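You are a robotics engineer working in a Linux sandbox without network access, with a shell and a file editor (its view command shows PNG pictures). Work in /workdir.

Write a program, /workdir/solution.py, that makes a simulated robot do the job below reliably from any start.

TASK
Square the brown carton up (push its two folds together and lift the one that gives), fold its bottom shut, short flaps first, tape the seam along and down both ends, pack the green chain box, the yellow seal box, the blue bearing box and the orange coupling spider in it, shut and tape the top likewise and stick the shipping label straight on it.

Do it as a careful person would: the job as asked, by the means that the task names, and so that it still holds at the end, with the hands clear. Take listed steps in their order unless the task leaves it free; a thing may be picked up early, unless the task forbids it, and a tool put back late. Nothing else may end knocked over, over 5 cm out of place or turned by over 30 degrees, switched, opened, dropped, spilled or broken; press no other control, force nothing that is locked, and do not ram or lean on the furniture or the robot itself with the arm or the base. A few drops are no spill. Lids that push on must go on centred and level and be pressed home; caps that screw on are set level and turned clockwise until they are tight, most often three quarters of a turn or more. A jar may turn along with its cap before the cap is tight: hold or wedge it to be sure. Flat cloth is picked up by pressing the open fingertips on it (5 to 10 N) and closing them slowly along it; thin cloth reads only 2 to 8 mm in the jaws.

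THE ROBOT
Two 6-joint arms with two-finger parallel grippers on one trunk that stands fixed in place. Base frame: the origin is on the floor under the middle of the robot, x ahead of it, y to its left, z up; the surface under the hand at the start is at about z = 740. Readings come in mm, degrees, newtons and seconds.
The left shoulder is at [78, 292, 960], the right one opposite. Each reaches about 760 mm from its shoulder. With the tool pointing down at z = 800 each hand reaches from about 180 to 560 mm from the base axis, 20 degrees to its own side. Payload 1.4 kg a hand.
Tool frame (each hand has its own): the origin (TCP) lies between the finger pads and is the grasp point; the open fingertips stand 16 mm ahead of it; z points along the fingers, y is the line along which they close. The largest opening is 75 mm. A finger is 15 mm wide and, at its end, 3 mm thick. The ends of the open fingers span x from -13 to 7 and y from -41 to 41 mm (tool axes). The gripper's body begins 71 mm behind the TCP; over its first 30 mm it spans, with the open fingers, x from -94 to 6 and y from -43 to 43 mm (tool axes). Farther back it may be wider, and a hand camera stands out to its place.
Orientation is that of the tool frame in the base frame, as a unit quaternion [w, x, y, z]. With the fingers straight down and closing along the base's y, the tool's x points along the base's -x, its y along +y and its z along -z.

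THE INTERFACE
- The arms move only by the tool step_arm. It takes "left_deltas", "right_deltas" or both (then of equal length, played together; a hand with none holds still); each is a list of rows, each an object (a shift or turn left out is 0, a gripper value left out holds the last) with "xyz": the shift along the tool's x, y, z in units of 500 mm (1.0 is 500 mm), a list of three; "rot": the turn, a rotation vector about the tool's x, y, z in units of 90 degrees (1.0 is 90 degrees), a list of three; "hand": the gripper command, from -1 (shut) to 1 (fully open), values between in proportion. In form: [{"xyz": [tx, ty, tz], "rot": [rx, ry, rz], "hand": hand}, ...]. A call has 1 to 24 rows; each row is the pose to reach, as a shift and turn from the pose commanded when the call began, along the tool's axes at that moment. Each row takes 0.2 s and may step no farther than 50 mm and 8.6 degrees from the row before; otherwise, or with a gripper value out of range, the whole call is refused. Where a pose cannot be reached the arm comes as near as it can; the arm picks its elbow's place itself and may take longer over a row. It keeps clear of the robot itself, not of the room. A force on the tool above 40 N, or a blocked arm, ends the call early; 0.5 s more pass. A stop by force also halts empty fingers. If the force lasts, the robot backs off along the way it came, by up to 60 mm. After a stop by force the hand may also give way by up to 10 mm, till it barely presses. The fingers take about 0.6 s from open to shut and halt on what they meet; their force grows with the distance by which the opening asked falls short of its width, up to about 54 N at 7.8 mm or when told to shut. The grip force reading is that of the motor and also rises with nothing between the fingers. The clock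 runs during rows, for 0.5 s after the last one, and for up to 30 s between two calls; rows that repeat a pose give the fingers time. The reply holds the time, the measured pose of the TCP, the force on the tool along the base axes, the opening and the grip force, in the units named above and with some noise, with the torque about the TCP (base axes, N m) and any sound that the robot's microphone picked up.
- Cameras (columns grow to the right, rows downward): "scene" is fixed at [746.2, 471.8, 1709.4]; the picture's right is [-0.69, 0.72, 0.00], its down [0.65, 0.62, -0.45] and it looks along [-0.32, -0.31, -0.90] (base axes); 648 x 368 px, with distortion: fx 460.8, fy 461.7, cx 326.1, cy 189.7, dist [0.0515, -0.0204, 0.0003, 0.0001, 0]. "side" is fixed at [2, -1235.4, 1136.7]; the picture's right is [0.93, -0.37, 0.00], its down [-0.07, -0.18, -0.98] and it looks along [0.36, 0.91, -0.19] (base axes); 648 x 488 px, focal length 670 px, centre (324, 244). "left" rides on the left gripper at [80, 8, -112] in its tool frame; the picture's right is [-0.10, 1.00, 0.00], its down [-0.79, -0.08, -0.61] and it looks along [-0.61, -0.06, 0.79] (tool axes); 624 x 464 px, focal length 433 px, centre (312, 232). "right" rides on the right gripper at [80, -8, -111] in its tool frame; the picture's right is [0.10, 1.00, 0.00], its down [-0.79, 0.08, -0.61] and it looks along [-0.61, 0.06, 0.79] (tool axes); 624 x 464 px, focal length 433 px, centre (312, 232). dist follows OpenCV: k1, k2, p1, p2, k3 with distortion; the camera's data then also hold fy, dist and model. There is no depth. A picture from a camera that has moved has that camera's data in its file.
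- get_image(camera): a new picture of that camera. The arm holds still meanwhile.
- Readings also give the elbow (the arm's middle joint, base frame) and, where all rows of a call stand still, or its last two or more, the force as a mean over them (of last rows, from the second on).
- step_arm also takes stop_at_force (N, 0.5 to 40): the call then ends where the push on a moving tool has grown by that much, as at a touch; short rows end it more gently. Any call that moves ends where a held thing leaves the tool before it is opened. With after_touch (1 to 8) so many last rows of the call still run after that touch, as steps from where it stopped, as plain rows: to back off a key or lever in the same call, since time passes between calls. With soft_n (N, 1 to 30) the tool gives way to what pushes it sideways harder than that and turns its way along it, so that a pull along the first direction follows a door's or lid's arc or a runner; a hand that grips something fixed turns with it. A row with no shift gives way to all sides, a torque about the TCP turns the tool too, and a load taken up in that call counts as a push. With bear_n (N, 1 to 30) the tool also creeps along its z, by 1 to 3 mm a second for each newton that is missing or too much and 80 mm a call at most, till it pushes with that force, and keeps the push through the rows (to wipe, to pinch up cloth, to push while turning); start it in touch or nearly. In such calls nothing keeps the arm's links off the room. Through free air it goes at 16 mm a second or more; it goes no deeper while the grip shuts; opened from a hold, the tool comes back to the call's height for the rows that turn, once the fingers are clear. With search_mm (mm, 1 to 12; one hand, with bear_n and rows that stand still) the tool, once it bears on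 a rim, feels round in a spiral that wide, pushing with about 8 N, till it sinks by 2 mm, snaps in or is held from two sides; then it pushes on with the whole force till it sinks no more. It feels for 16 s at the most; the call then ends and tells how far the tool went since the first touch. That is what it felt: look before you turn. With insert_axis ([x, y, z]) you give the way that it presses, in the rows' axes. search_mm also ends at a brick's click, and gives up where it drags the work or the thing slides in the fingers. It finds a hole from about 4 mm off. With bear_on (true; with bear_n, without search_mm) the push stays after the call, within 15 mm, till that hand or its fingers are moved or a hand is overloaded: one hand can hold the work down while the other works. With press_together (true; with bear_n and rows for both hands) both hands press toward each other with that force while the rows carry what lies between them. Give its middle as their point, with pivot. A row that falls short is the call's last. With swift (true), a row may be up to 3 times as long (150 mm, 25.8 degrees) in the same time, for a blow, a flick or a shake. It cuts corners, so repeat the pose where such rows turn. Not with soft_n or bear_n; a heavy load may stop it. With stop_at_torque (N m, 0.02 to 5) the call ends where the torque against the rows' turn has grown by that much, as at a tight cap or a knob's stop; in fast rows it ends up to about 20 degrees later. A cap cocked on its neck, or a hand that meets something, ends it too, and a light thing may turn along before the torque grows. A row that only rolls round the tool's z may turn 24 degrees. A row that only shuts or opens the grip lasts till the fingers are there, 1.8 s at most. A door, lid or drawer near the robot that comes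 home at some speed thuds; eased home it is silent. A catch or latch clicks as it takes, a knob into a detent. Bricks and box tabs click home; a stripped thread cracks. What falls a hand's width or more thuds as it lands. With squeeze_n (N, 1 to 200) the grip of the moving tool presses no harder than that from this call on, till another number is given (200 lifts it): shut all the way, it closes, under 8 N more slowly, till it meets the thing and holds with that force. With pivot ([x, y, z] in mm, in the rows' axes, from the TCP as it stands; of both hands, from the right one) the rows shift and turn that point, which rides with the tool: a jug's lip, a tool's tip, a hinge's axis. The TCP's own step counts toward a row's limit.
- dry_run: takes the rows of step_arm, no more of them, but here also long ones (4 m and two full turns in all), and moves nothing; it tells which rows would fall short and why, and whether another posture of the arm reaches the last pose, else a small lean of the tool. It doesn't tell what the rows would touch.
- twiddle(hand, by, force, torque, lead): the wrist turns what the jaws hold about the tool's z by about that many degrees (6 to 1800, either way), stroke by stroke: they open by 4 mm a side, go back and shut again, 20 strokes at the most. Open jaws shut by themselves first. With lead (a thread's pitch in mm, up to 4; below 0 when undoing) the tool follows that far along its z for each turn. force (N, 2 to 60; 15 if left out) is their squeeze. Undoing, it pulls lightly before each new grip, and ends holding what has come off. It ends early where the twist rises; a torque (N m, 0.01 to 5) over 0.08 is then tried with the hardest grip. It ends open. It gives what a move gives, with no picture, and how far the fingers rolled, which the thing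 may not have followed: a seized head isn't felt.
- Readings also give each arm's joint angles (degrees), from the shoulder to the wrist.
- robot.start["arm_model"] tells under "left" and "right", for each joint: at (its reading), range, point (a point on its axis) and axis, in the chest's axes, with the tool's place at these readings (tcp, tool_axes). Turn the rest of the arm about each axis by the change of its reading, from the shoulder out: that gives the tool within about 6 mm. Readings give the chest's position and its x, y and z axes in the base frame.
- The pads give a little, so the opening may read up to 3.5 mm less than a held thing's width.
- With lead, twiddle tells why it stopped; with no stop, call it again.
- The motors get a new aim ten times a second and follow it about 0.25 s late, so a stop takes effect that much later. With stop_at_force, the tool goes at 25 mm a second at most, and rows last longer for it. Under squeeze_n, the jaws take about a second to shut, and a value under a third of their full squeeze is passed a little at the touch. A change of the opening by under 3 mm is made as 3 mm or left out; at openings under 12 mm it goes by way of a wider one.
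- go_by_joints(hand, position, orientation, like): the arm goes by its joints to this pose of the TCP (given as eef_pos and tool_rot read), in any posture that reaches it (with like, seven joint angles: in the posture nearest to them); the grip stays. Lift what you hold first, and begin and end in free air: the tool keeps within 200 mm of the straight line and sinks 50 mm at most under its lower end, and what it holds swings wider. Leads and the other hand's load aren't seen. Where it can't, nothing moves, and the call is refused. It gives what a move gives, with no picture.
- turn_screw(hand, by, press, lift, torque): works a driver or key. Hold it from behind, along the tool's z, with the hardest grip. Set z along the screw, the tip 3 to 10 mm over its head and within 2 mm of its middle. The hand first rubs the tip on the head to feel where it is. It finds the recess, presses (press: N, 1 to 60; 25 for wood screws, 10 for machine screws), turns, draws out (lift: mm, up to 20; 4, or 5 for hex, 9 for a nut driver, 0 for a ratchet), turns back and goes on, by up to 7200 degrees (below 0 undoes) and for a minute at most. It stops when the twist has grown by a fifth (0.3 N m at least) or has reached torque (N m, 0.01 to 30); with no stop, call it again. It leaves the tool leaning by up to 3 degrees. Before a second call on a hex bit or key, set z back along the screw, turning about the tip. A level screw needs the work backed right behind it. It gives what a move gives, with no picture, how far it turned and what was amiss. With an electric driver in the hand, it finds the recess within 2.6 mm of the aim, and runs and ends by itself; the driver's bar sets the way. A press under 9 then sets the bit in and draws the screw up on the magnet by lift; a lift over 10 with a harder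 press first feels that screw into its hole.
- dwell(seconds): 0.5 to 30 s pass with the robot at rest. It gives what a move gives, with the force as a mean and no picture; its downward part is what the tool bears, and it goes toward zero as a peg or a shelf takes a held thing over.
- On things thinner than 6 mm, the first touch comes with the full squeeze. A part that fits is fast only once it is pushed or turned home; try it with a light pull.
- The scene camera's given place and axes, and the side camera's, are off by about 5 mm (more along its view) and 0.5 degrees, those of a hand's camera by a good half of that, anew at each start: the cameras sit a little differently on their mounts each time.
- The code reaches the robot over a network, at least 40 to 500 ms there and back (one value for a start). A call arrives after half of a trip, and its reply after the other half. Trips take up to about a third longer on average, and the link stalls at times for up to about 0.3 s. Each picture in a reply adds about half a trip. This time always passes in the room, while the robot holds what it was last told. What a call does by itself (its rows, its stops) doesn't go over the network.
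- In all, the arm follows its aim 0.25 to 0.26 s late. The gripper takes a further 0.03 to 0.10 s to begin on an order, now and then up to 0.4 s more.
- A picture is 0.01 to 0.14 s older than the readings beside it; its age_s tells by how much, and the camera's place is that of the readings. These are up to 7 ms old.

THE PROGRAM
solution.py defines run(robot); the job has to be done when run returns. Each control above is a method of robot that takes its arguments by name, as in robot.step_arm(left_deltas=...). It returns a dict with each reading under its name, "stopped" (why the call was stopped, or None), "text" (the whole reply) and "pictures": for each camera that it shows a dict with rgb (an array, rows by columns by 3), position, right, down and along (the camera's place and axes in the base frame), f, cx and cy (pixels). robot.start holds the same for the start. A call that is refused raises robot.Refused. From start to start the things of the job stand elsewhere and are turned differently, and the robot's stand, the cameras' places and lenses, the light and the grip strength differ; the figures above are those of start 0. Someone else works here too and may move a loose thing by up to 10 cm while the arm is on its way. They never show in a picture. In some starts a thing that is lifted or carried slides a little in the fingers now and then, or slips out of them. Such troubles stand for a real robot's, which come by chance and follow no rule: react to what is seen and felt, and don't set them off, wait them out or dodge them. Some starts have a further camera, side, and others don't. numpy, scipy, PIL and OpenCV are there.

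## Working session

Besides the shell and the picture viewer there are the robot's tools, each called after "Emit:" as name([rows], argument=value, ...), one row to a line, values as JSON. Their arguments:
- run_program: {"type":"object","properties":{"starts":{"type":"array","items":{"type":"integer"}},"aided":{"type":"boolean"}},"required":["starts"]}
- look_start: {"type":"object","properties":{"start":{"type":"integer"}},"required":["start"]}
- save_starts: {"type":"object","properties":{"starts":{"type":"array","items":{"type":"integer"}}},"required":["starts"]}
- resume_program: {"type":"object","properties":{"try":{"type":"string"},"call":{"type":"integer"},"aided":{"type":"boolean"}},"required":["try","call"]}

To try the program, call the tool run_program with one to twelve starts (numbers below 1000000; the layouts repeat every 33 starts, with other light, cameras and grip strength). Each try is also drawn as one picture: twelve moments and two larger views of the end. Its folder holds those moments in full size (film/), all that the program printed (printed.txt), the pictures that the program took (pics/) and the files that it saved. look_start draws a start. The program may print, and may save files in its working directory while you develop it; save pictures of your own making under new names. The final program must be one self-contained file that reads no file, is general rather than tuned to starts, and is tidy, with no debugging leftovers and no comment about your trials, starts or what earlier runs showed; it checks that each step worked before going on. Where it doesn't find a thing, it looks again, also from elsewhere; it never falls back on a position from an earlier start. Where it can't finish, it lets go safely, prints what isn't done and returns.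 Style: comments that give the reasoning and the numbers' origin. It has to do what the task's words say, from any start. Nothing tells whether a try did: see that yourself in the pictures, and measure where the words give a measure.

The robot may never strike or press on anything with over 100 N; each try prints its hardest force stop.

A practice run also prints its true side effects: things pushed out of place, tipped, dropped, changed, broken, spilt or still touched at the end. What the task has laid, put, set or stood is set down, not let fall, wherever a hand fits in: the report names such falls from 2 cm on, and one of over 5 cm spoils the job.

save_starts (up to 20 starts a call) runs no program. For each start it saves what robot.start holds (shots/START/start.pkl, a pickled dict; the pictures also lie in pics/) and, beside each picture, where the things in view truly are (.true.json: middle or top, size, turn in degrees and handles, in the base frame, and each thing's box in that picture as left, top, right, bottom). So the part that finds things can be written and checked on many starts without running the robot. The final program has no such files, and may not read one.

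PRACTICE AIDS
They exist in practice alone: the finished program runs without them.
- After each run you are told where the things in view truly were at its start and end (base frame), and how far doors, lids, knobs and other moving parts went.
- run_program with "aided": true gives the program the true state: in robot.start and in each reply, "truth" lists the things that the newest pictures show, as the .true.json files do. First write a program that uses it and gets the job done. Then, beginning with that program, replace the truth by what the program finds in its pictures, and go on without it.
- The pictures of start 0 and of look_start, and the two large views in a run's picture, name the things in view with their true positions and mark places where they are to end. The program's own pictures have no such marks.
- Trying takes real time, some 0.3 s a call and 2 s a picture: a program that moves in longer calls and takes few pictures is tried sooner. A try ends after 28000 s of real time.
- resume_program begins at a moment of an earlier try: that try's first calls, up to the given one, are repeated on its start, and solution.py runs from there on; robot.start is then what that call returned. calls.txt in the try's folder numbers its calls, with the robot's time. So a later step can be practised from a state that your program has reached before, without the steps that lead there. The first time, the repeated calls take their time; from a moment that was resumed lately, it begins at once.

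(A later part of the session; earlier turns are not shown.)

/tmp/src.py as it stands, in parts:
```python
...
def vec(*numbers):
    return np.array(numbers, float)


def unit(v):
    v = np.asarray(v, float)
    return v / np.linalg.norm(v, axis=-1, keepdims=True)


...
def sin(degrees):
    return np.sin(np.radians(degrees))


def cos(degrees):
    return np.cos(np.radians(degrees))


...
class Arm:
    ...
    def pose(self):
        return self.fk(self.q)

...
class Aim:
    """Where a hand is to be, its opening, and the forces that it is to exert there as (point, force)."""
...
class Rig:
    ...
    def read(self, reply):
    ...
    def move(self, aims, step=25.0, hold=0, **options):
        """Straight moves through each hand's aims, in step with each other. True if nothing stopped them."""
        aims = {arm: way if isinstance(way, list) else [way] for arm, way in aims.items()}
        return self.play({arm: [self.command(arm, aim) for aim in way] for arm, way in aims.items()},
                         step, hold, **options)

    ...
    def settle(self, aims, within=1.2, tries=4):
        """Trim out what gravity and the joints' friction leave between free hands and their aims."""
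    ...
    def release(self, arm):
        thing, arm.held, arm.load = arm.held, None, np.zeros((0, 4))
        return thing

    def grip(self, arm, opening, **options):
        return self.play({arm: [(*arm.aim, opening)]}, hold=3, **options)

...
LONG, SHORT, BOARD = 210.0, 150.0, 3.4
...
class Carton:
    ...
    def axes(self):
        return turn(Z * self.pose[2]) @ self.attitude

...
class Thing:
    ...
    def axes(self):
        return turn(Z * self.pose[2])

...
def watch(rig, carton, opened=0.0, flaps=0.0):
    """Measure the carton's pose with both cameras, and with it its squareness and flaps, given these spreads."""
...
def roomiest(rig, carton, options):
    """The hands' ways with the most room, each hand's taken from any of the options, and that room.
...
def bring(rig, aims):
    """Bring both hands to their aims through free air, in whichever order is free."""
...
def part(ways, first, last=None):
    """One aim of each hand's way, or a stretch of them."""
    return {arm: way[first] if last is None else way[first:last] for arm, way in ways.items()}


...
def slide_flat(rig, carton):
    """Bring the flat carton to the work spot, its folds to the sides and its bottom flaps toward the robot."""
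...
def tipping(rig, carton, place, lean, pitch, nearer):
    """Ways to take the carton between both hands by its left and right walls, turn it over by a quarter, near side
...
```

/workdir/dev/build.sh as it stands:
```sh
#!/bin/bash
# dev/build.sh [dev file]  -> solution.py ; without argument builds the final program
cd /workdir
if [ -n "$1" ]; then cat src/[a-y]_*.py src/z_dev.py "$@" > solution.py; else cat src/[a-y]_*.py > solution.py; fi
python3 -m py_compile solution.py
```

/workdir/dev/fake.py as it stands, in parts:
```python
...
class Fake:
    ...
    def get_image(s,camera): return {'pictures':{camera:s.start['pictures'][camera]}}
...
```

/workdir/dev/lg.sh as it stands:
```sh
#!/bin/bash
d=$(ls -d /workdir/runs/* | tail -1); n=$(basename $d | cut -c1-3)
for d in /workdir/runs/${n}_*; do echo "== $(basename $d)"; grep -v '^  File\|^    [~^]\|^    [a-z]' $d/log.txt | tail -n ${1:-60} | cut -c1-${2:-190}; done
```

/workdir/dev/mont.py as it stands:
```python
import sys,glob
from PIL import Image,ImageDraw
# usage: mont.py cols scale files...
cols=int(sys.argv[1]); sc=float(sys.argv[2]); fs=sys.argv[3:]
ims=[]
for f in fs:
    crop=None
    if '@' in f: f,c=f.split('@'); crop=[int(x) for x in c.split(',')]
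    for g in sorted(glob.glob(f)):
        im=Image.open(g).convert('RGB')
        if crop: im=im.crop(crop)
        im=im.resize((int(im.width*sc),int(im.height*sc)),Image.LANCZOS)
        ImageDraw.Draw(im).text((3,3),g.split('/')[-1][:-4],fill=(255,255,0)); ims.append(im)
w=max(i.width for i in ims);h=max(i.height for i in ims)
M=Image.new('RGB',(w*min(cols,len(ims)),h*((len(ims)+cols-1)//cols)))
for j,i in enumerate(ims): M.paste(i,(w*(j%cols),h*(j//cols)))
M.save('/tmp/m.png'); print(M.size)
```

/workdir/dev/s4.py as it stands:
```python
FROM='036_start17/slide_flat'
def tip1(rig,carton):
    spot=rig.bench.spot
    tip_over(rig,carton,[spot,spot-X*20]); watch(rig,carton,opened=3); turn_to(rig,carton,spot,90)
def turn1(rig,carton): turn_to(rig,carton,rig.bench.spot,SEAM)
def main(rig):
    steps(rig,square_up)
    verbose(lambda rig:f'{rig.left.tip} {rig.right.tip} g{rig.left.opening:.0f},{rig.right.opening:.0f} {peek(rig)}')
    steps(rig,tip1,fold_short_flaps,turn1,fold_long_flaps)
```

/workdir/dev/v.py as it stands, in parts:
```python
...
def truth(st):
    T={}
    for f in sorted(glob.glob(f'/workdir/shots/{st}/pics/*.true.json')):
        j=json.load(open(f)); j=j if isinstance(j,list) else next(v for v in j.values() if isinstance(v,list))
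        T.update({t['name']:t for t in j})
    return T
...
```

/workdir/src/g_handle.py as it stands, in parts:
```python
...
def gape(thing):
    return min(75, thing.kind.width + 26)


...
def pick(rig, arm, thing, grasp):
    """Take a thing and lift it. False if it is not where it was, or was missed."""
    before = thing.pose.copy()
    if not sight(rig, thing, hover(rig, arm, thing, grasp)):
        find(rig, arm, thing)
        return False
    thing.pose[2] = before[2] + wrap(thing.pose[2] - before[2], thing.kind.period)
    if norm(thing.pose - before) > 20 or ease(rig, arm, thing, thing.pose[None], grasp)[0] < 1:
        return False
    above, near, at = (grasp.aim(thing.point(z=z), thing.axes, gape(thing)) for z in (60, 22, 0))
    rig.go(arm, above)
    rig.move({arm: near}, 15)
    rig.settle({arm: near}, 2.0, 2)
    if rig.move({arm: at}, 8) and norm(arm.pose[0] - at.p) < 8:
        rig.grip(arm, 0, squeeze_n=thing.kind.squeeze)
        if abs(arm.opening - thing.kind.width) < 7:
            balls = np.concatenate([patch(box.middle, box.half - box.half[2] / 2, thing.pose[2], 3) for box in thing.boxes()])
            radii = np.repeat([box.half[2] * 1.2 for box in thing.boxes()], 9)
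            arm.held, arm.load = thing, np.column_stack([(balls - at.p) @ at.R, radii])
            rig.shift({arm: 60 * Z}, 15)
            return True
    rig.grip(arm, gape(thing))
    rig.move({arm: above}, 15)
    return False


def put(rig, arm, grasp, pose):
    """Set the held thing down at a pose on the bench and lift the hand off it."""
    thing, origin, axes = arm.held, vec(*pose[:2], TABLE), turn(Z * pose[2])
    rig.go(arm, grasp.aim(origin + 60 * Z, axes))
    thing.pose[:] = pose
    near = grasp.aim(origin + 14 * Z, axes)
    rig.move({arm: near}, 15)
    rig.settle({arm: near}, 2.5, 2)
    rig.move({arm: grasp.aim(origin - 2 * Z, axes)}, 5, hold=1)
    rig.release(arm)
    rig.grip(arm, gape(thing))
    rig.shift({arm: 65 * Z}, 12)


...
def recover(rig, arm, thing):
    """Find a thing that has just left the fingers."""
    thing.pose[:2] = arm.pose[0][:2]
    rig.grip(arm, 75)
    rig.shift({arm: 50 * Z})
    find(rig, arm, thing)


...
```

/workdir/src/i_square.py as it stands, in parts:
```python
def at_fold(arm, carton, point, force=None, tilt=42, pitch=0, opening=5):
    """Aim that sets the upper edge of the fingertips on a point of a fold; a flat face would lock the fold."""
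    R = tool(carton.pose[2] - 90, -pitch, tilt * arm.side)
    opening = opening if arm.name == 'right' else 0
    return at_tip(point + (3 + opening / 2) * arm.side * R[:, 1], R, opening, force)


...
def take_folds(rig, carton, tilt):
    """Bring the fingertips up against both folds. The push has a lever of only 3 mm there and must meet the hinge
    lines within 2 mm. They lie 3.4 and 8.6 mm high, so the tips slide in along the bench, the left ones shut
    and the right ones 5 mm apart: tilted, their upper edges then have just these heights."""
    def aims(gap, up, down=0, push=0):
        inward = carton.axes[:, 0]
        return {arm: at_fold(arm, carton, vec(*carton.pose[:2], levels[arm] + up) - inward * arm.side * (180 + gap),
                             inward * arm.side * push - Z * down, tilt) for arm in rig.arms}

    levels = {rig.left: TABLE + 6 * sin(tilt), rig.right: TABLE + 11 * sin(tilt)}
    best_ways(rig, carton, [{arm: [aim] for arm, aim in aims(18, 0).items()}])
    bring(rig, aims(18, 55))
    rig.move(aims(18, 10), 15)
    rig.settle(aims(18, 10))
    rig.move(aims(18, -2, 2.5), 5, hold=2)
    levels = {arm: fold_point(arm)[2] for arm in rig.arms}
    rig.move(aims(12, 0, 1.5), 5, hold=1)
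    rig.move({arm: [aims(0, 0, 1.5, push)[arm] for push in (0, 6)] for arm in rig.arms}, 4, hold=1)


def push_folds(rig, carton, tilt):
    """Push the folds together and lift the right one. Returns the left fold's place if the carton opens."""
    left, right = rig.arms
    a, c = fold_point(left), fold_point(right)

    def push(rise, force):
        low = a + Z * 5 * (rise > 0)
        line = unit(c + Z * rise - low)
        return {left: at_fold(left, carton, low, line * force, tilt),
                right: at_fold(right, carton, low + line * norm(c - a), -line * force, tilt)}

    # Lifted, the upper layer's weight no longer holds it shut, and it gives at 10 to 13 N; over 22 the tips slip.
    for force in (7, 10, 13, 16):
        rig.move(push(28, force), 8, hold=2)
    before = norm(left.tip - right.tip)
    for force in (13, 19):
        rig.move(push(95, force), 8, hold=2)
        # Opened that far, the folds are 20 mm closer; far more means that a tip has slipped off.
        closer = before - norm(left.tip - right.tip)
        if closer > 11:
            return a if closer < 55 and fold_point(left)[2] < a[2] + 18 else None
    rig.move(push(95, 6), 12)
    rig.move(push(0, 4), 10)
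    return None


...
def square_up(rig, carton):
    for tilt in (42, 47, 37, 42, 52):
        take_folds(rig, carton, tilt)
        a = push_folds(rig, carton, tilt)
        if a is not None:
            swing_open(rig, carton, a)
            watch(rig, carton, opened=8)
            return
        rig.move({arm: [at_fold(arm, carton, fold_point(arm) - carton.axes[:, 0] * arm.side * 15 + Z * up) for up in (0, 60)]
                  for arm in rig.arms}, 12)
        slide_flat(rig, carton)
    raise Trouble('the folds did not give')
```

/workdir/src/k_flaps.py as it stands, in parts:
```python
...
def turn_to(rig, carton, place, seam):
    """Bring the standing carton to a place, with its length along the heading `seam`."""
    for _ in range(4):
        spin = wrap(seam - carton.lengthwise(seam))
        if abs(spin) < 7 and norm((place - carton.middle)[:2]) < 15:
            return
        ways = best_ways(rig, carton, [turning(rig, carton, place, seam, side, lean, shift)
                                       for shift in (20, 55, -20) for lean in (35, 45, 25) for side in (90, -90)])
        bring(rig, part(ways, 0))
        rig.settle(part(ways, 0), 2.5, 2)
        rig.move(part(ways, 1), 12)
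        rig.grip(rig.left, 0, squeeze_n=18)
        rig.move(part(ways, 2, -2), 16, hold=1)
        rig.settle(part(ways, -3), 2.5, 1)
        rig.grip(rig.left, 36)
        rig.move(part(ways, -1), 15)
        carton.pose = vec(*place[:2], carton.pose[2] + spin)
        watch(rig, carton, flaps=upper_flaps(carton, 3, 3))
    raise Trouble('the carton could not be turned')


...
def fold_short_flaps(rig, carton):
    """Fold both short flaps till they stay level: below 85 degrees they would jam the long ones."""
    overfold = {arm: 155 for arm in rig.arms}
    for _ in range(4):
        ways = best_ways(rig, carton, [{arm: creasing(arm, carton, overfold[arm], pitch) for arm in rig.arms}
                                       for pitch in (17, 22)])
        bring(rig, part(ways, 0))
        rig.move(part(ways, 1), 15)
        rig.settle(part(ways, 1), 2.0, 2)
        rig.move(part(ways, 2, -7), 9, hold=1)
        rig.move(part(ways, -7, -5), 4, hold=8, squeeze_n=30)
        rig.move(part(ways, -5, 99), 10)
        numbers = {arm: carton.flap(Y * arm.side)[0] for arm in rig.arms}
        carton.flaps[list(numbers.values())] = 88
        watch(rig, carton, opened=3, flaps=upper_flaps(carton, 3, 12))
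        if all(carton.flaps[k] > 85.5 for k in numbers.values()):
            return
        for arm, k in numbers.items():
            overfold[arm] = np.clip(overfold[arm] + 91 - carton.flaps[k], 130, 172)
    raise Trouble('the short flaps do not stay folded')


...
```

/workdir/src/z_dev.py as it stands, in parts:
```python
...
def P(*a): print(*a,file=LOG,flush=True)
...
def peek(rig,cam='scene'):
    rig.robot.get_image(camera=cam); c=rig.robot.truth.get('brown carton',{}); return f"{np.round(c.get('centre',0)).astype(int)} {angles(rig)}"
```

```bash
cd /workdir && python3 - <<'E'
p='/workdir/src/i_square.py'; s=open(p).read()
s=s.replace("""    for force in (13, 19):""","""    for force in (10, 19):""")
s=s.replace("a[2] + 18 else","a[2] + 35 else")
s=s.replace("""        inward = carton.axes[:, 0]
        return {arm: at_fold(arm, carton, vec(*carton.pose[:2], levels[arm] + up) - inward * arm.side * (180 + gap),
                             inward * arm.side * push - Z * down, tilt) for arm in rig.arms}

    levels""","""        return {arm: at_fold(arm, carton, vec(*carton.pose[:2], levels[arm] + up) - along * arm.side * (half + gap),
                             along * arm.side * push - Z * down, tilt) for arm in rig.arms}

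    along, half = carton.axes[:, 0], (LONG + SHORT * cos(carton.opened[0])) / 2
    levels""")
s=s.replace("""    rig.move(aims(12, 0, 1.5), 5, hold=1)
""","""    if carton.opened[0] > 4:
        levels[rig.right] += SHORT * (sin(carton.opened[0]) - sin(2)) + 2
    rig.move(aims(12, 0, 1.5), 5, hold=1)
""")
s=s.replace("""        line = unit(c + Z * rise - low)""","""        line = unit(vec(*c[:2], max(c[2], a[2] + 5 + rise)) - low)""")
s=s.replace("""        slide_flat(rig, carton)
""","""        carton.opened[0] = 6
        watch(rig, carton, opened=6)
        slide_flat(rig, carton)
""")
open(p,'w').write(s)
p='/workdir/src/g_handle.py'; s=open(p).read()
s=s.replace("""    rig.release(arm)
    rig.grip(arm, gape(thing))
""","""    rig.release(arm)
    rig.grip(arm, gape(thing), squeeze_n=200)
""")
s=s.replace("""    rig.grip(arm, gape(thing))
    rig.move({arm: above}, 15)""","""    rig.grip(arm, gape(thing), squeeze_n=200)
    rig.move({arm: above}, 15)""")
s=s.replace("""    rig.grip(arm, 75)
    rig.shift""","""    rig.grip(arm, 75, squeeze_n=200)
    rig.shift""")
open(p,'w').write(s)
p='/workdir/src/k_flaps.py'; s=open(p).read()
s=s.replace("        rig.grip(rig.left, 36)\n","        rig.grip(rig.left, 36, squeeze_n=200)\n")
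s=s.replace("hold=8, squeeze_n=30)","hold=8, squeeze_n=200)")
open(p,'w').write(s)
E
sed -i 's/^    steps(rig,square_up)/    rig.grip(rig.left,75,squeeze_n=200); steps(rig,square_up)/' dev/s4.py; dev/build.sh dev/s4.py
```

```text
(no output)
```

Emit:
resume_program(try="036_start17", call=167, aided=true)

```text
start 17: the program ran to its end; ended at 407 s after 53 calls; force stops 0; side effects: none; picture: runs/041_start17/film.png
truly, at the start (base frame, mm): brown carton middle [461.0, 97.0, 742.0], turned -66.0 degrees; green chain box middle [470.0, 394.0, 752.0], turned 174.0 degrees; brown carton inside top [421.0, 79.0, 818.0], turned -66.0 degrees; yellow seal box middle [598.0, 308.0, 755.0], turned -13.0 degrees; blue bearing box middle [627.0, 459.0, 750.0], turned -10.0 degrees; orange coupling spider middle [653.0, 94.0, 749.0], turned -169.0 degrees; shipping label middle [478.0, -413.0, 815.0], turned -58.0 degrees; brown carton back bottom flap middle [442.0, -76.0, 751.0], turned to 0.0 degrees (shut 90.0, open 0.0); brown carton front bottom flap middle [380.0, 61.0, 742.0], turned to 0.0 degrees (shut 90.0, open 0.0); brown carton left bottom flap middle [371.0, 90.0, 748.0], turned to 0.0 degrees (shut 90.0, open 0.0); brown carton right bottom flap middle [458.0, -102.0, 744.0], turned to -0.0 degrees (shut 90.0, open 0.0); brown carton back wall middle [523.0, -39.0, 751.0], turned to 178.0 degrees (shut 90.0, open 0.0); brown carton left wall middle [449.0, 125.0, 748.0], turned to 2.0 degrees (shut 90.0, open 0.0); red tape gun middle [506.0, -234.0, 769.0], turned -2.0 degrees; brown carton back top flap middle [604.0, -2.0, 751.0], turned to 0.0 degrees (shut 90.0, open 0.0); brown carton left top flap middle [526.0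, 160.0, 748.0], turned to 0.0 degrees (shut 90.0, open 0.0)
truly, at the end (base frame, mm): brown carton middle [436.0, 188.0, 742.0], turned -88.0 degrees; green chain box middle [469.0, 421.0, 752.0], turned 136.0 degrees; brown carton inside top [392.0, 186.0, 818.0], turned -88.0 degrees; yellow seal box middle [542.0, 488.0, 755.0], turned 91.0 degrees; blue bearing box middle [627.0, 459.0, 750.0], turned -10.0 degrees; orange coupling spider middle [471.0, 506.0, 749.0], turned 121.0 degrees; shipping label middle [478.0, -413.0, 815.0], turned -58.0 degrees; brown carton back bottom flap middle [350.0, 112.0, 877.0], turned to 0.1 degrees (shut 90.0, open 0.0); brown carton back wall middle [439.0, 115.0, 877.0], turned to 119.0 degrees (shut 90.0, open 0.0); brown carton left bottom flap middle [348.0, 255.0, 810.0], turned to 0.0 degrees (shut 90.0, open 0.0); brown carton right bottom flap middle [357.0, 42.0, 808.0], turned to -0.0 degrees (shut 90.0, open 0.0); brown carton left wall middle [433.0, 258.0, 810.0], turned to 61.0 degrees (shut 90.0, open 0.0); brown carton back top flap middle [528.0, 119.0, 877.0], turned to 0.1 degrees (shut 90.0, open 0.0); brown carton right wall middle [442.0, 45.0, 808.0], turned to 61.0 degrees (shut 90.0, open 0.0); brown carton front bottom flap middle [347.0, 184.0, 742.0], turned to 1.0 degrees (shut 90.0, open 0.0); brown carton left top flap middle [518.0, 261.0, 810.0], turned to 0.0 degrees (shut 90.0, open 0.0)
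truly, parts that move: brown carton back bottom flap turns from 90 (shut) to 0 (open) degrees: 0 at the start, 0 to 0.1 on the way, 0.1 at the end; brown carton front bottom flap turns from 90 (shut) to 0 (open) degrees: 0 at the start, 0 to 1 on the way, 1 at the end; brown carton left bottom flap turns from 90 (shut) to 0 (open) degrees: 0 at the start, 0 to 0 on the way, 0 at the end; brown carton right bottom flap turns from 90 (shut) to 0 (open) degrees: -0 at the start, -0 to -0 on the way, -0 at the end; brown carton back wall turns from 90 (shut) to 0 (open) degrees: 178 at the start, 45 to 178 on the way, 119 at the end; brown carton left wall turns from 90 (shut) to 0 (open) degrees: 2 at the start, 2 to 135 on the way, 61 at the end; brown carton back top flap turns from 90 (shut) to 0 (open) degrees: 0 at the start, 0 to 0.1 on the way, 0.1 at the end; brown carton left top flap turns from 90 (shut) to 0 (open) degrees: 0 at the start, 0 to 0 on the way, 0 at the end
```

```bash
cd /workdir && dev/lg.sh 90
```

```text
== 041_start17
   watch 191 0.92 [439.7 129.7 -90.2] op[91.6]  | lw=92
MARK square_up 192 t=351 real=69
    196 tip_over [443.9 256.5 816.8] [442.6   6.  818.5] g50,50 [452 134 742] lw=92
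    198 settle [443.9 256.5 816.7] [443.4   4.5 815.2] g50,50 [452 134 742] lw=92
    200 tip_over [442.6 240.1 817.2] [442.4  22.  819.1] g50,50 [453 135 742] lw=90
    202 tip_over [437.5 120.9 896.7] [433.4 -81.4 885.1] g50,50 [433 101 742] lw=66
    204 tip_over [435.8 121.6 874.3] [433.2 -80.9 867.5] g50,50 [430 138 742] lw=50
    206 tip_over [433.4 160.2 865.2] [ 432.8 -120.9  859.4] g50,50 [427 183 742] lw=45
long_flaps)
                                           ~~~~~^^^^^^^^^^^^^^^^^^^^^
<run_path>.Trouble: the carton is not seen as it should be

MARK crash 220 t=407 real=134
```

```bash
cd /workdir/runs/041_start17 && grep tip_over trace.txt | cut -c1-170; ls pics/*scene.png | head; python3 ../../dev/mont.py 2 1 $(ls pics/*scene.png | sed -n '3,4p')
```

```text
193 357 main/steps/tip1/tip_over/bring/go L[ 296  192 1058] F[ 0  1 -1] g75 R[483 -22 854] F[0 1 2] g50  
194 359 main/steps/tip1/tip_over/bring/go L[ 296  192 1058] F[-2  0  0] g75 R[431 -17 851] F[1 0 1] g50  
195 363 main/steps/tip1/tip_over/bring/go L[439 293 826] F[0 0 2] g50 R[431 -17 850] F[ 0 -1  0] g50  
196 364 main/steps/tip1/tip_over/move L[438 274 828] F[ 0  0 -1] g50 R[430   1 854] F[-2  0  2] g50  
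198 365 main/steps/tip1/tip_over/settle/move L[438 274 828] F[ 0  0 -1] g50 R[432   0 851] F[0 0 1] g50  
200 367 main/steps/tip1/tip_over/move L[436 257 830] F[0 8 1] g50 R[430  17 855] F[-1 -9  2] g50  
202 372 main/steps/tip1/tip_over/move L[445 138 905] F[ 0 -1  5] g50 R[448 -89 901] F[-3  0  1] g50  
204 374 main/steps/tip1/tip_over/move L[443 139 883] F[0 0 2] g50 R[448 -88 884] F[0 0 0] g50  
206 376 main/steps/tip1/tip_over/move L[440 177 873] F[-1 -1  2] g50 R[ 449 -128  874] F[-3  1  1] g50  
pics/236_scene.png
pics/238_scene.png
pics/240_scene.png
pics/242_scene.png
pics/244_scene.png
pics/246_scene.png
(1296, 368)
```

View /tmp/m.png

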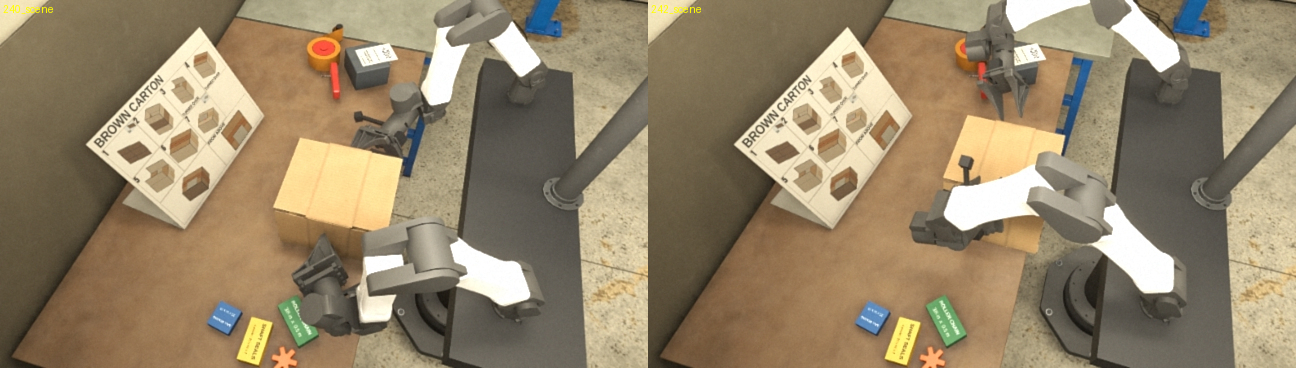

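```bash
cd /workdir && cat > dev/s6.py <<'E'
FROM='041_start17/square_up'
def main(rig):
    carton=rig.things[-1]; place=rig.bench.spot
    opts=[(tipping(rig,carton,place,lean,pitch,0),lean,pitch) for lean in (52,60,-62,-68) for pitch in (60,50,70,40,80)]
    ways,room=roomiest(rig,carton,[o[0][0] for o in opts]); P(room,[(l,p) for a in rig.arms for (w,_),l,p in opts if w[a] is ways[a]])
    bring(rig, part(ways, 0))
    rig.move(part(ways, 1), 15)
    rig.settle(part(ways, 1), 2.5, 2)
    for k in range(2,10):
        rig.move(part(ways,k),10,hold=1); s=peek(rig); rig.robot.get_image(camera='left'); rig.robot.get_image(camera='right')
        P(k,*[f'{a.tip} e{a.pose[0]-ways[a][k].p} F{a.force} g{a.opening:.0f}' for a in rig.arms],s,rig.robot.truth['brown carton'].get('tilt'))
E
dev/build.sh dev/s6.py
```

```text
(no output)
```

Emit:
resume_program(try="041_start17", call=192, aided=true)

```text
start 17: the program ran to its end; ended at 377 s after 37 calls; force stops 0; side effects: sp carton right is still touched; sp carton back is still touched; picture: runs/042_start17/film.png
truly, at the start (base frame, mm): brown carton middle [461.0, 97.0, 742.0], turned -66.0 degrees; green chain box middle [470.0, 394.0, 752.0], turned 174.0 degrees; brown carton inside top [421.0, 79.0, 818.0], turned -66.0 degrees; yellow seal box middle [598.0, 308.0, 755.0], turned -13.0 degrees; blue bearing box middle [627.0, 459.0, 750.0], turned -10.0 degrees; orange coupling spider middle [653.0, 94.0, 749.0], turned -169.0 degrees; shipping label middle [478.0, -413.0, 815.0], turned -58.0 degrees; brown carton back bottom flap middle [442.0, -76.0, 751.0], turned to 0.0 degrees (shut 90.0, open 0.0); brown carton front bottom flap middle [380.0, 61.0, 742.0], turned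 to 0.0 degrees (shut 90.0, open 0.0); brown carton left bottom flap middle [371.0, 90.0, 748.0], turned to 0.0 degrees (shut 90.0, open 0.0); brown carton right bottom flap middle [458.0, -102.0, 744.0], turned to -0.0 degrees (shut 90.0, open 0.0); brown carton back wall middle [523.0, -39.0, 751.0], turned to 178.0 degrees (shut 90.0, open 0.0); brown carton left wall middle [449.0, 125.0, 748.0], turned to 2.0 degrees (shut 90.0, open 0.0); red tape gun middle [506.0, -234.0, 769.0], turned -2.0 degrees; brown carton back top flap middle [604.0, -2.0, 751.0], turned to 0.0 degrees (shut 90.0, open 0.0); brown carton left top flap middle [526.0, 160.0, 748.0], turned to 0.0 degrees (shut 90.0, open 0.0)
truly, at the end (base frame, mm): green chain box middle [469.0, 421.0, 752.0], turned 136.0 degrees; brown carton inside top [394.0, 112.0, 829.0], turned -90.0 degrees; yellow seal box middle [542.0, 488.0, 755.0], turned 91.0 degrees; blue bearing box middle [627.0, 459.0, 750.0], turned -10.0 degrees; orange coupling spider middle [471.0, 506.0, 749.0], turned 121.0 degrees; shipping label middle [478.0, -413.0, 815.0], turned -58.0 degrees; brown carton right wall middle [438.0, -15.0, 838.0], turned to 74.5 degrees (shut 90.0, open 0.0); brown carton left wall middle [439.0, 198.0, 818.0], turned to 74.5 degrees (shut 90.0, open 0.0); brown carton right top flap middle [523.0, -15.0, 838.0], turned to -0.0 degrees (shut 90.0, open 0.0); brown carton back wall middle [438.0, 79.0, 904.0], turned to 105.5 degrees (shut 90.0, open 0.0); brown carton right bottom flap middle [353.0, -14.0, 838.0], turned to -0.0 degrees (shut 90.0, open 0.0); brown carton left top flap middle [524.0, 198.0, 818.0], turned to 0.0 degrees (shut 90.0, open 0.0); brown carton left bottom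 flap middle [354.0, 198.0, 818.0], turned to 0.0 degrees (shut 90.0, open 0.0); brown carton back top flap middle [527.0, 79.0, 904.0], turned to 0.1 degrees (shut 90.0, open 0.0); brown carton back bottom flap middle [349.0, 80.0, 904.0], turned to 0.1 degrees (shut 90.0, open 0.0); brown carton front top flap middle [527.0, 104.0, 753.0], turned to 1.0 degrees (shut 90.0, open 0.0)
truly, parts that move: brown carton back bottom flap turns from 90 (shut) to 0 (open) degrees: 0 at the start, 0 to 0.1 on the way, 0.1 at the end; brown carton front bottom flap turns from 90 (shut) to 0 (open) degrees: 0 at the start, 0 to 0.3 on the way, 0.3 at the end; brown carton left bottom flap turns from 90 (shut) to 0 (open) degrees: 0 at the start, 0 to 0 on the way, 0 at the end; brown carton right bottom flap turns from 90 (shut) to 0 (open) degrees: -0 at the start, -0 to -0 on the way, -0 at the end; brown carton back wall turns from 90 (shut) to 0 (open) degrees: 178 at the start, 45 to 178 on the way, 105.5 at the end; brown carton left wall turns from 90 (shut) to 0 (open) degrees: 2 at the start, 2 to 135 on the way, 74.5 at the end; brown carton back top flap turns from 90 (shut) to 0 (open) degrees: 0 at the start, 0 to 0.1 on the way, 0.1 at the end; brown carton left top flap turns from 90 (shut) to 0 (open) degrees: 0 at the start, 0 to 0 on the way, 0 at the end
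```

```bash
cd /workdir && dev/lg.sh 90 220
```

```text
== 042_start17
8.028513181387233 [(52, 70), (-62, 60)]
2 [443.3 242.2 817.7] e[-1.2  0.6  0.9] F[1.  0.6 0.5] g50 [443.   19.7 817.9] e[-0.8  1.2  2. ] F[ 0.1 -1.4  0.6] g50 [452 134 742] lw=90 0
3 [442.6 240.1 817.7] e[-1.9 -1.5  0.9] F[-0.3  7.3 -0.1] g50 [441.7  22.1 819.2] e[-1.9  3.5  3.2] F[ 0.1 -7.   0.2] g50 [452 135 742] lw=90 0
4 [442.5 240.1 832.1] e[-2.  -1.6 -0.7] F[ 1.3  6.2 -1.6] g50 [441.6  21.6 831.2] e[-2.1  3.  -0.6] F[ 2.3 -4.8 -2.9] g50 [451 134 754] lw=91 1
5 [442.  227.  853.3] e[-1.5 -2.4  0.8] F[ 0.2  5.9 -1. ] g50 [441.3   8.7 851.5] e[-1.4  2.4 -0.2] F[-0.8 -5.3 -1.5] g50 [442 121 742] lw=90 0
6 [440.9 215.9 870.8] e[-1.6 -1.4  1.4] F[-1.1  5.5 -1.9] g50 [440.2  -2.5 869.9] e[-1.3  3.3  1.3] F[ 1.6 -5.3 -1.8] g50 [443 110 742] lw=90 0
7 [439.7 203.4 885.6] e[-1.7 -1.6  2.6] F[ 0.6  6.3 -1.1] g50 [437.5 -15.2 882.2] e[-2.8  2.8  0.2] F[-0.4 -5.9 -2.7] g50 [442 108 742] lw=86 0
8 [438.2 189.5 897. ] e[-1.8 -3.2  4.3] F[ 0.1  6.  -0.1] g50 [438.1 -27.7 893.2] e[-1.1  2.5  1.6] F[ 0.5 -5.3 -1.5] g50 [443 108 749] lw=77 4
9 [436.1 175.2 905.1] e[-2.6 -5.2  6.9] F[-1.2  1.   0.6] g50 [434.9 -34.6 904.3] e[-2.7  7.5  6.8] F[-1.2 -2.2  0.7] g50 [438 104 752] lw=74 6
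```

```bash
cd /workdir/runs/042_start17 && ls pics/*left.png | tr '\n' ' '; python3 ../../dev/mont.py 4 0.55 $(ls pics/*left.png | sed -n '2,5p') $(ls pics/*right.png | sed -n '2,5p')
```

```text
pics/240_left.png pics/244_left.png pics/248_left.png pics/252_left.png pics/256_left.png pics/260_left.png pics/264_left.png pics/268_left.png (1372, 510)
```

View /tmp/m.png

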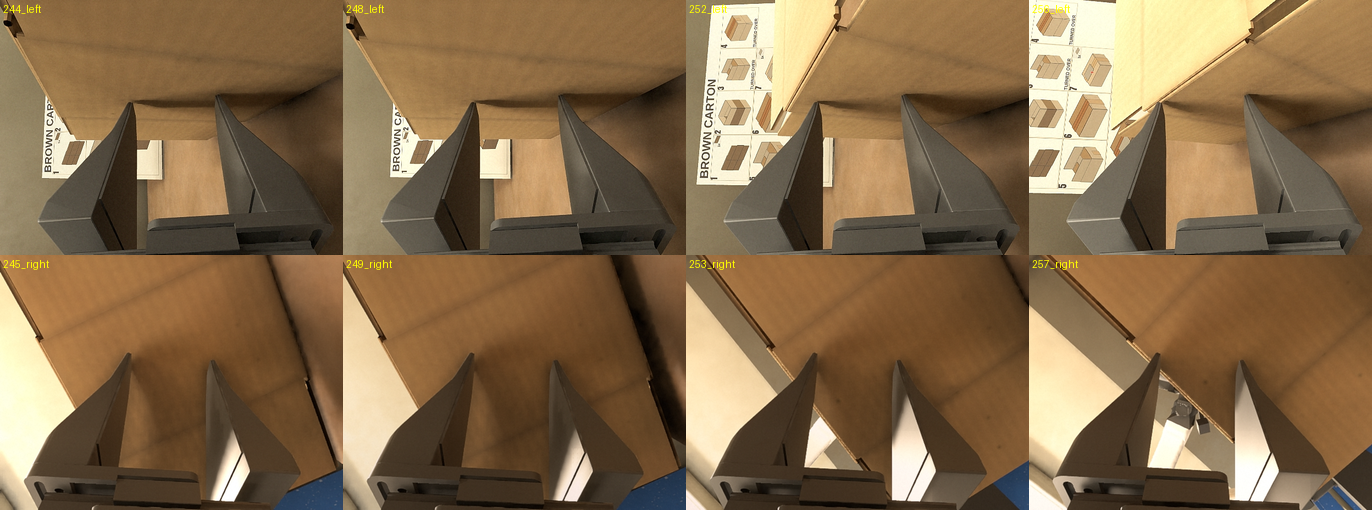

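```bash
cd /workdir && cat > dev/s6.py <<'E'
FROM='041_start17/square_up'
def main(rig):
    carton=rig.things[-1]; place=rig.bench.spot
    ways=tipping(rig,carton,place,52,70,0)[0]; ways[rig.right]=tipping(rig,carton,place,-62,60,0)[0][rig.right]
    def show(k): s=peek(rig); P(k,*[f'{a.tip} F{a.force}' for a in rig.arms],s,rig.robot.truth['brown carton'].get('tilt'))
    bring(rig, part(ways, 0))
    rig.move(part(ways, 1), 15)
    rig.settle(part(ways, 1), 2.5, 2)
    def up(h): return {a:Aim(w[3].p+Z*h,w[3].R,50,[(p+Z*h,f) for p,f in w[3].pushes]) for a,w in ways.items()}
    for rep in range(2):
        rig.move(part(ways,2,4),8,hold=1)
        for h in (15,15,15,30,30,45,45,20,-2):
            rig.move(up(h),10,hold=1); show(h)
        rig.move(part(ways,1),10)
    for k in range(2,12):
        rig.move(part(ways,k),10,hold=1); show(k)
E
dev/build.sh dev/s6.py
```

```text
(no output)
```

Emit:
resume_program(try="041_start17", call=192, aided=true)

```text
start 17: the program ran to its end; ended at 406 s after 64 calls; force stops 0; side effects: none; picture: runs/043_start17/film.png
truly, at the start (base frame, mm): brown carton middle [461.0, 97.0, 742.0], turned -66.0 degrees; green chain box middle [470.0, 394.0, 752.0], turned 174.0 degrees; brown carton inside top [421.0, 79.0, 818.0], turned -66.0 degrees; yellow seal box middle [598.0, 308.0, 755.0], turned -13.0 degrees; blue bearing box middle [627.0, 459.0, 750.0], turned -10.0 degrees; orange coupling spider middle [653.0, 94.0, 749.0], turned -169.0 degrees; shipping label middle [478.0, -413.0, 815.0], turned -58.0 degrees; brown carton back bottom flap middle [442.0, -76.0, 751.0], turned to 0.0 degrees (shut 90.0, open 0.0); brown carton front bottom flap middle [380.0, 61.0, 742.0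], turned to 0.0 degrees (shut 90.0, open 0.0); brown carton left bottom flap middle [371.0, 90.0, 748.0], turned to 0.0 degrees (shut 90.0, open 0.0); brown carton right bottom flap middle [458.0, -102.0, 744.0], turned to -0.0 degrees (shut 90.0, open 0.0); brown carton back wall middle [523.0, -39.0, 751.0], turned to 178.0 degrees (shut 90.0, open 0.0); brown carton left wall middle [449.0, 125.0, 748.0], turned to 2.0 degrees (shut 90.0, open 0.0); red tape gun middle [506.0, -234.0, 769.0], turned -2.0 degrees; brown carton back top flap middle [604.0, -2.0, 751.0], turned to 0.0 degrees (shut 90.0, open 0.0); brown carton left top flap middle [526.0, 160.0, 748.0], turned to 0.0 degrees (shut 90.0, open 0.0)
truly, at the end (base frame, mm): brown carton middle [433.0, 55.0, 742.0], turned -91.0 degrees; green chain box middle [469.0, 421.0, 752.0], turned 136.0 degrees; brown carton inside top [389.0, 56.0, 818.0], turned -91.0 degrees; yellow seal box middle [542.0, 488.0, 755.0], turned 91.0 degrees; blue bearing box middle [627.0, 459.0, 750.0], turned -10.0 degrees; orange coupling spider middle [471.0, 506.0, 749.0], turned 121.0 degrees; shipping label middle [478.0, -413.0, 815.0], turned -58.0 degrees; brown carton right wall middle [431.0, -49.0, 819.0], turned to 91.6 degrees (shut 90.0, open 0.0); brown carton left wall middle [436.0, 164.0, 819.0], turned to 91.6 degrees (shut 90.0, open 0.0); brown carton back wall middle [434.0, 60.0, 895.0], turned to 88.4 degrees (shut 90.0, open 0.0); brown carton right top flap middle [516.0, -51.0, 819.0], turned to 0.0 degrees (shut 90.0, open 0.0); brown carton left top flap middle [521.0, 163.0, 819.0], turned to -0.0 degrees (shut 90.0, open 0.0); brown carton back top flap middle [522.0, 58.0, 895.0], turned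 to 0.0 degrees (shut 90.0, open 0.0); brown carton left bottom flap middle [351.0, 166.0, 819.0], turned to -0.0 degrees (shut 90.0, open 0.0); brown carton right bottom flap middle [346.0, -47.0, 819.0], turned to -0.0 degrees (shut 90.0, open 0.0); brown carton back bottom flap middle [345.0, 62.0, 895.0], turned to 0.1 degrees (shut 90.0, open 0.0)
truly, parts that move: brown carton back bottom flap turns from 90 (shut) to 0 (open) degrees: 0 at the start, 0 to 0.1 on the way, 0.1 at the end; brown carton front bottom flap turns from 90 (shut) to 0 (open) degrees: 0 at the start, 0 to 0.3 on the way, 0.3 at the end; brown carton left bottom flap turns from 90 (shut) to 0 (open) degrees: 0 at the start, 0 to 0 on the way, -0 at the end; brown carton right bottom flap turns from 90 (shut) to 0 (open) degrees: -0 at the start, -0 to -0 on the way, -0 at the end; brown carton back wall turns from 90 (shut) to 0 (open) degrees: 178 at the start, 68.5 to 178 on the way, 88.4 at the end; brown carton left wall turns from 90 (shut) to 0 (open) degrees: 2 at the start, 2 to 111.6 on the way, 91.6 at the end; brown carton back top flap turns from 90 (shut) to 0 (open) degrees: 0 at the start, 0 to 0 on the way, 0 at the end; brown carton left top flap turns from 90 (shut) to 0 (open) degrees: 0 at the start, 0 to 0 on the way, -0 at the end
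```

```bash
cd /workdir && dev/lg.sh 90 220
```

```text
== 043_start17
15 [442.7 240.3 830.3] F[ 0.2  6.6 -2.5] [441.7  22.4 833.1] F[ 1.  -5.6 -1.3] [452 134 753] lw=91 1
15 [442.7 240.3 830.3] F[ 0.5  6.7 -1.4] [441.7  22.4 833.1] F[ 1.5 -5.9 -2.2] [452 134 753] lw=91 1
15 [442.7 240.3 830.3] F[ 0.2  5.2 -2.6] [441.7  22.4 833.1] F[ 0.1 -5.8 -2.6] [452 134 753] lw=91 1
30 [443.  240.3 845.2] F[ 1.2  7.7 -1.5] [441.4  22.4 847.5] F[ 1.1 -6.1 -1.7] [452 134 768] lw=91 1
30 [443.  240.3 845.2] F[ 1.1  6.7 -1.7] [441.4  22.4 847.5] F[ 1.7 -5.5 -2.6] [452 134 768] lw=91 1
45 [443.4 240.4 861. ] F[ 1.6  7.4 -2.8] [441.5  22.2 863. ] F[ 1.4 -6.  -2.5] [452 134 783] lw=91 1
45 [443.4 240.4 861. ] F[ 1.3  7.5 -2.3] [441.5  22.2 863. ] F[ 1.1 -6.4 -1.6] [452 134 783] lw=91 1
20 [442.8 239.6 837.3] F[-1.4  8.2  0.5] [440.   22.3 836.6] F[-1.4 -8.9  0.7] [451 133 759] lw=92 1
-2 [443.6 240.5 817.4] F[-1.1  7.5  3.5] [441.1  22.9 820. ] F[-2.6 -8.9  4.8] [453 135 742] lw=90 0
15 [442.4 240.1 831. ] F[-0.2  7.  -2.3] [441.6  22.3 831.7] F[ 1.5 -6.  -2.6] [454 134 755] lw=91 1
15 [442.7 240.2 830.8] F[ 0.1  6.9 -2.8] [441.6  22.3 831.7] F[ 1.4 -6.7 -2.5] [454 134 755] lw=91 1
15 [442.7 240.2 830.8] F[ 0.1  6.4 -1.9] [441.6  22.3 831.7] F[ 1.7 -5.9 -3.2] [454 134 755] lw=91 1
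30 [442.8 240.2 846.2] F[ 1.5  8.1 -1.7] [442.2  22.4 846.8] F[ 0.9 -6.2 -2.5] [454 134 769] lw=92 1
30 [442.8 240.2 846.2] F[ 1.2  8.2 -2.5] [442.2  22.4 846.8] F[ 0.9 -8.  -1.5] [454 134 769] lw=92 1
45 [444.1 240.  861.2] F[ 0.7  7.9 -2.6] [442.9  22.  861.4] F[ 0.6 -7.2 -2.2] [455 134 784] lw=92 1
45 [444.1 240.  861.2] F[ 1.9  9.3 -3.5] [442.9  22.  861.4] F[ 0.8 -7.3 -1.4] [455 134 784] lw=92 1
20 [443.7 239.9 837.6] F[-0.7  6.   0.8] [440.7  21.7 835.4] F[-1.2 -7.   1.3] [453 133 760] lw=93 2
-2 [444.6 241.  815.7] F[-1.   7.8  1.8] [442.3  22.8 820.1] F[-1.3 -8.3  3. ] [455 134 742] lw=91 0
2 [443.6 242.4 817.8] F[0.1 2.2 1.3] [443.5  20.7 819.1] F[-1.1 -0.7  2.4] [454 134 742] lw=91 0
3 [442.8 240.8 817.9] F[-1.6  7.5  0.8] [442.   22.6 819.5] F[-0.4 -6.9 -0.8] [454 134 742] lw=91 0
4 [444.  240.7 831.9] F[ 2.3  7.3 -2.4] [443.   22.9 833.5] F[ 0.9 -7.5 -3.3] [454 134 755] lw=91 0
5 [442.6 227.7 852.4] F[-0.3  7.1 -1.3] [441.3  10.6 853.8] F[-0.4 -6.4 -2.4] [438 121 768] lw=96 11
6 [438.6 212.5 873. ] F[ 0.3  1.9 -1.4] [435.6   5.9 876.9] F[-0.4 -2.7 -0.7] [448 102 769] lw=111 15
7 [436.6 199.8 888.1] F[ 0.1  2.8 -1.8] [434.5  -6.1 889.7] F[-0.9 -1.2 -1.6] [445  86 769] lw=112 15
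8 [435.7 187.6 897.2] F[-0.8  1.8 -1.6] [433.6 -18.9 899.4] F[-2.9 -1.9 -1.1] [440  62 762] lw=111 11
9 [436.2 175.8 904.2] F[-1.6  3.5  0. ] [433.9 -33.  904.7] F[-3.  -3.5  0.4] [433  54 748] lw=99 3
10 [435.4 161.  908. ] F[0.6 0.9 0.2] [433.1 -41.3 910. ] F[-3.   0.5 -0.2] [433  55 742] lw=92 0
11 [434.6 149.2 906.4] F[-2.6 -0.1 -0.5] [432.8 -53.6 906.2] F[ 1.7 -0.2  1. ] [433  55 742] lw=92 0
```

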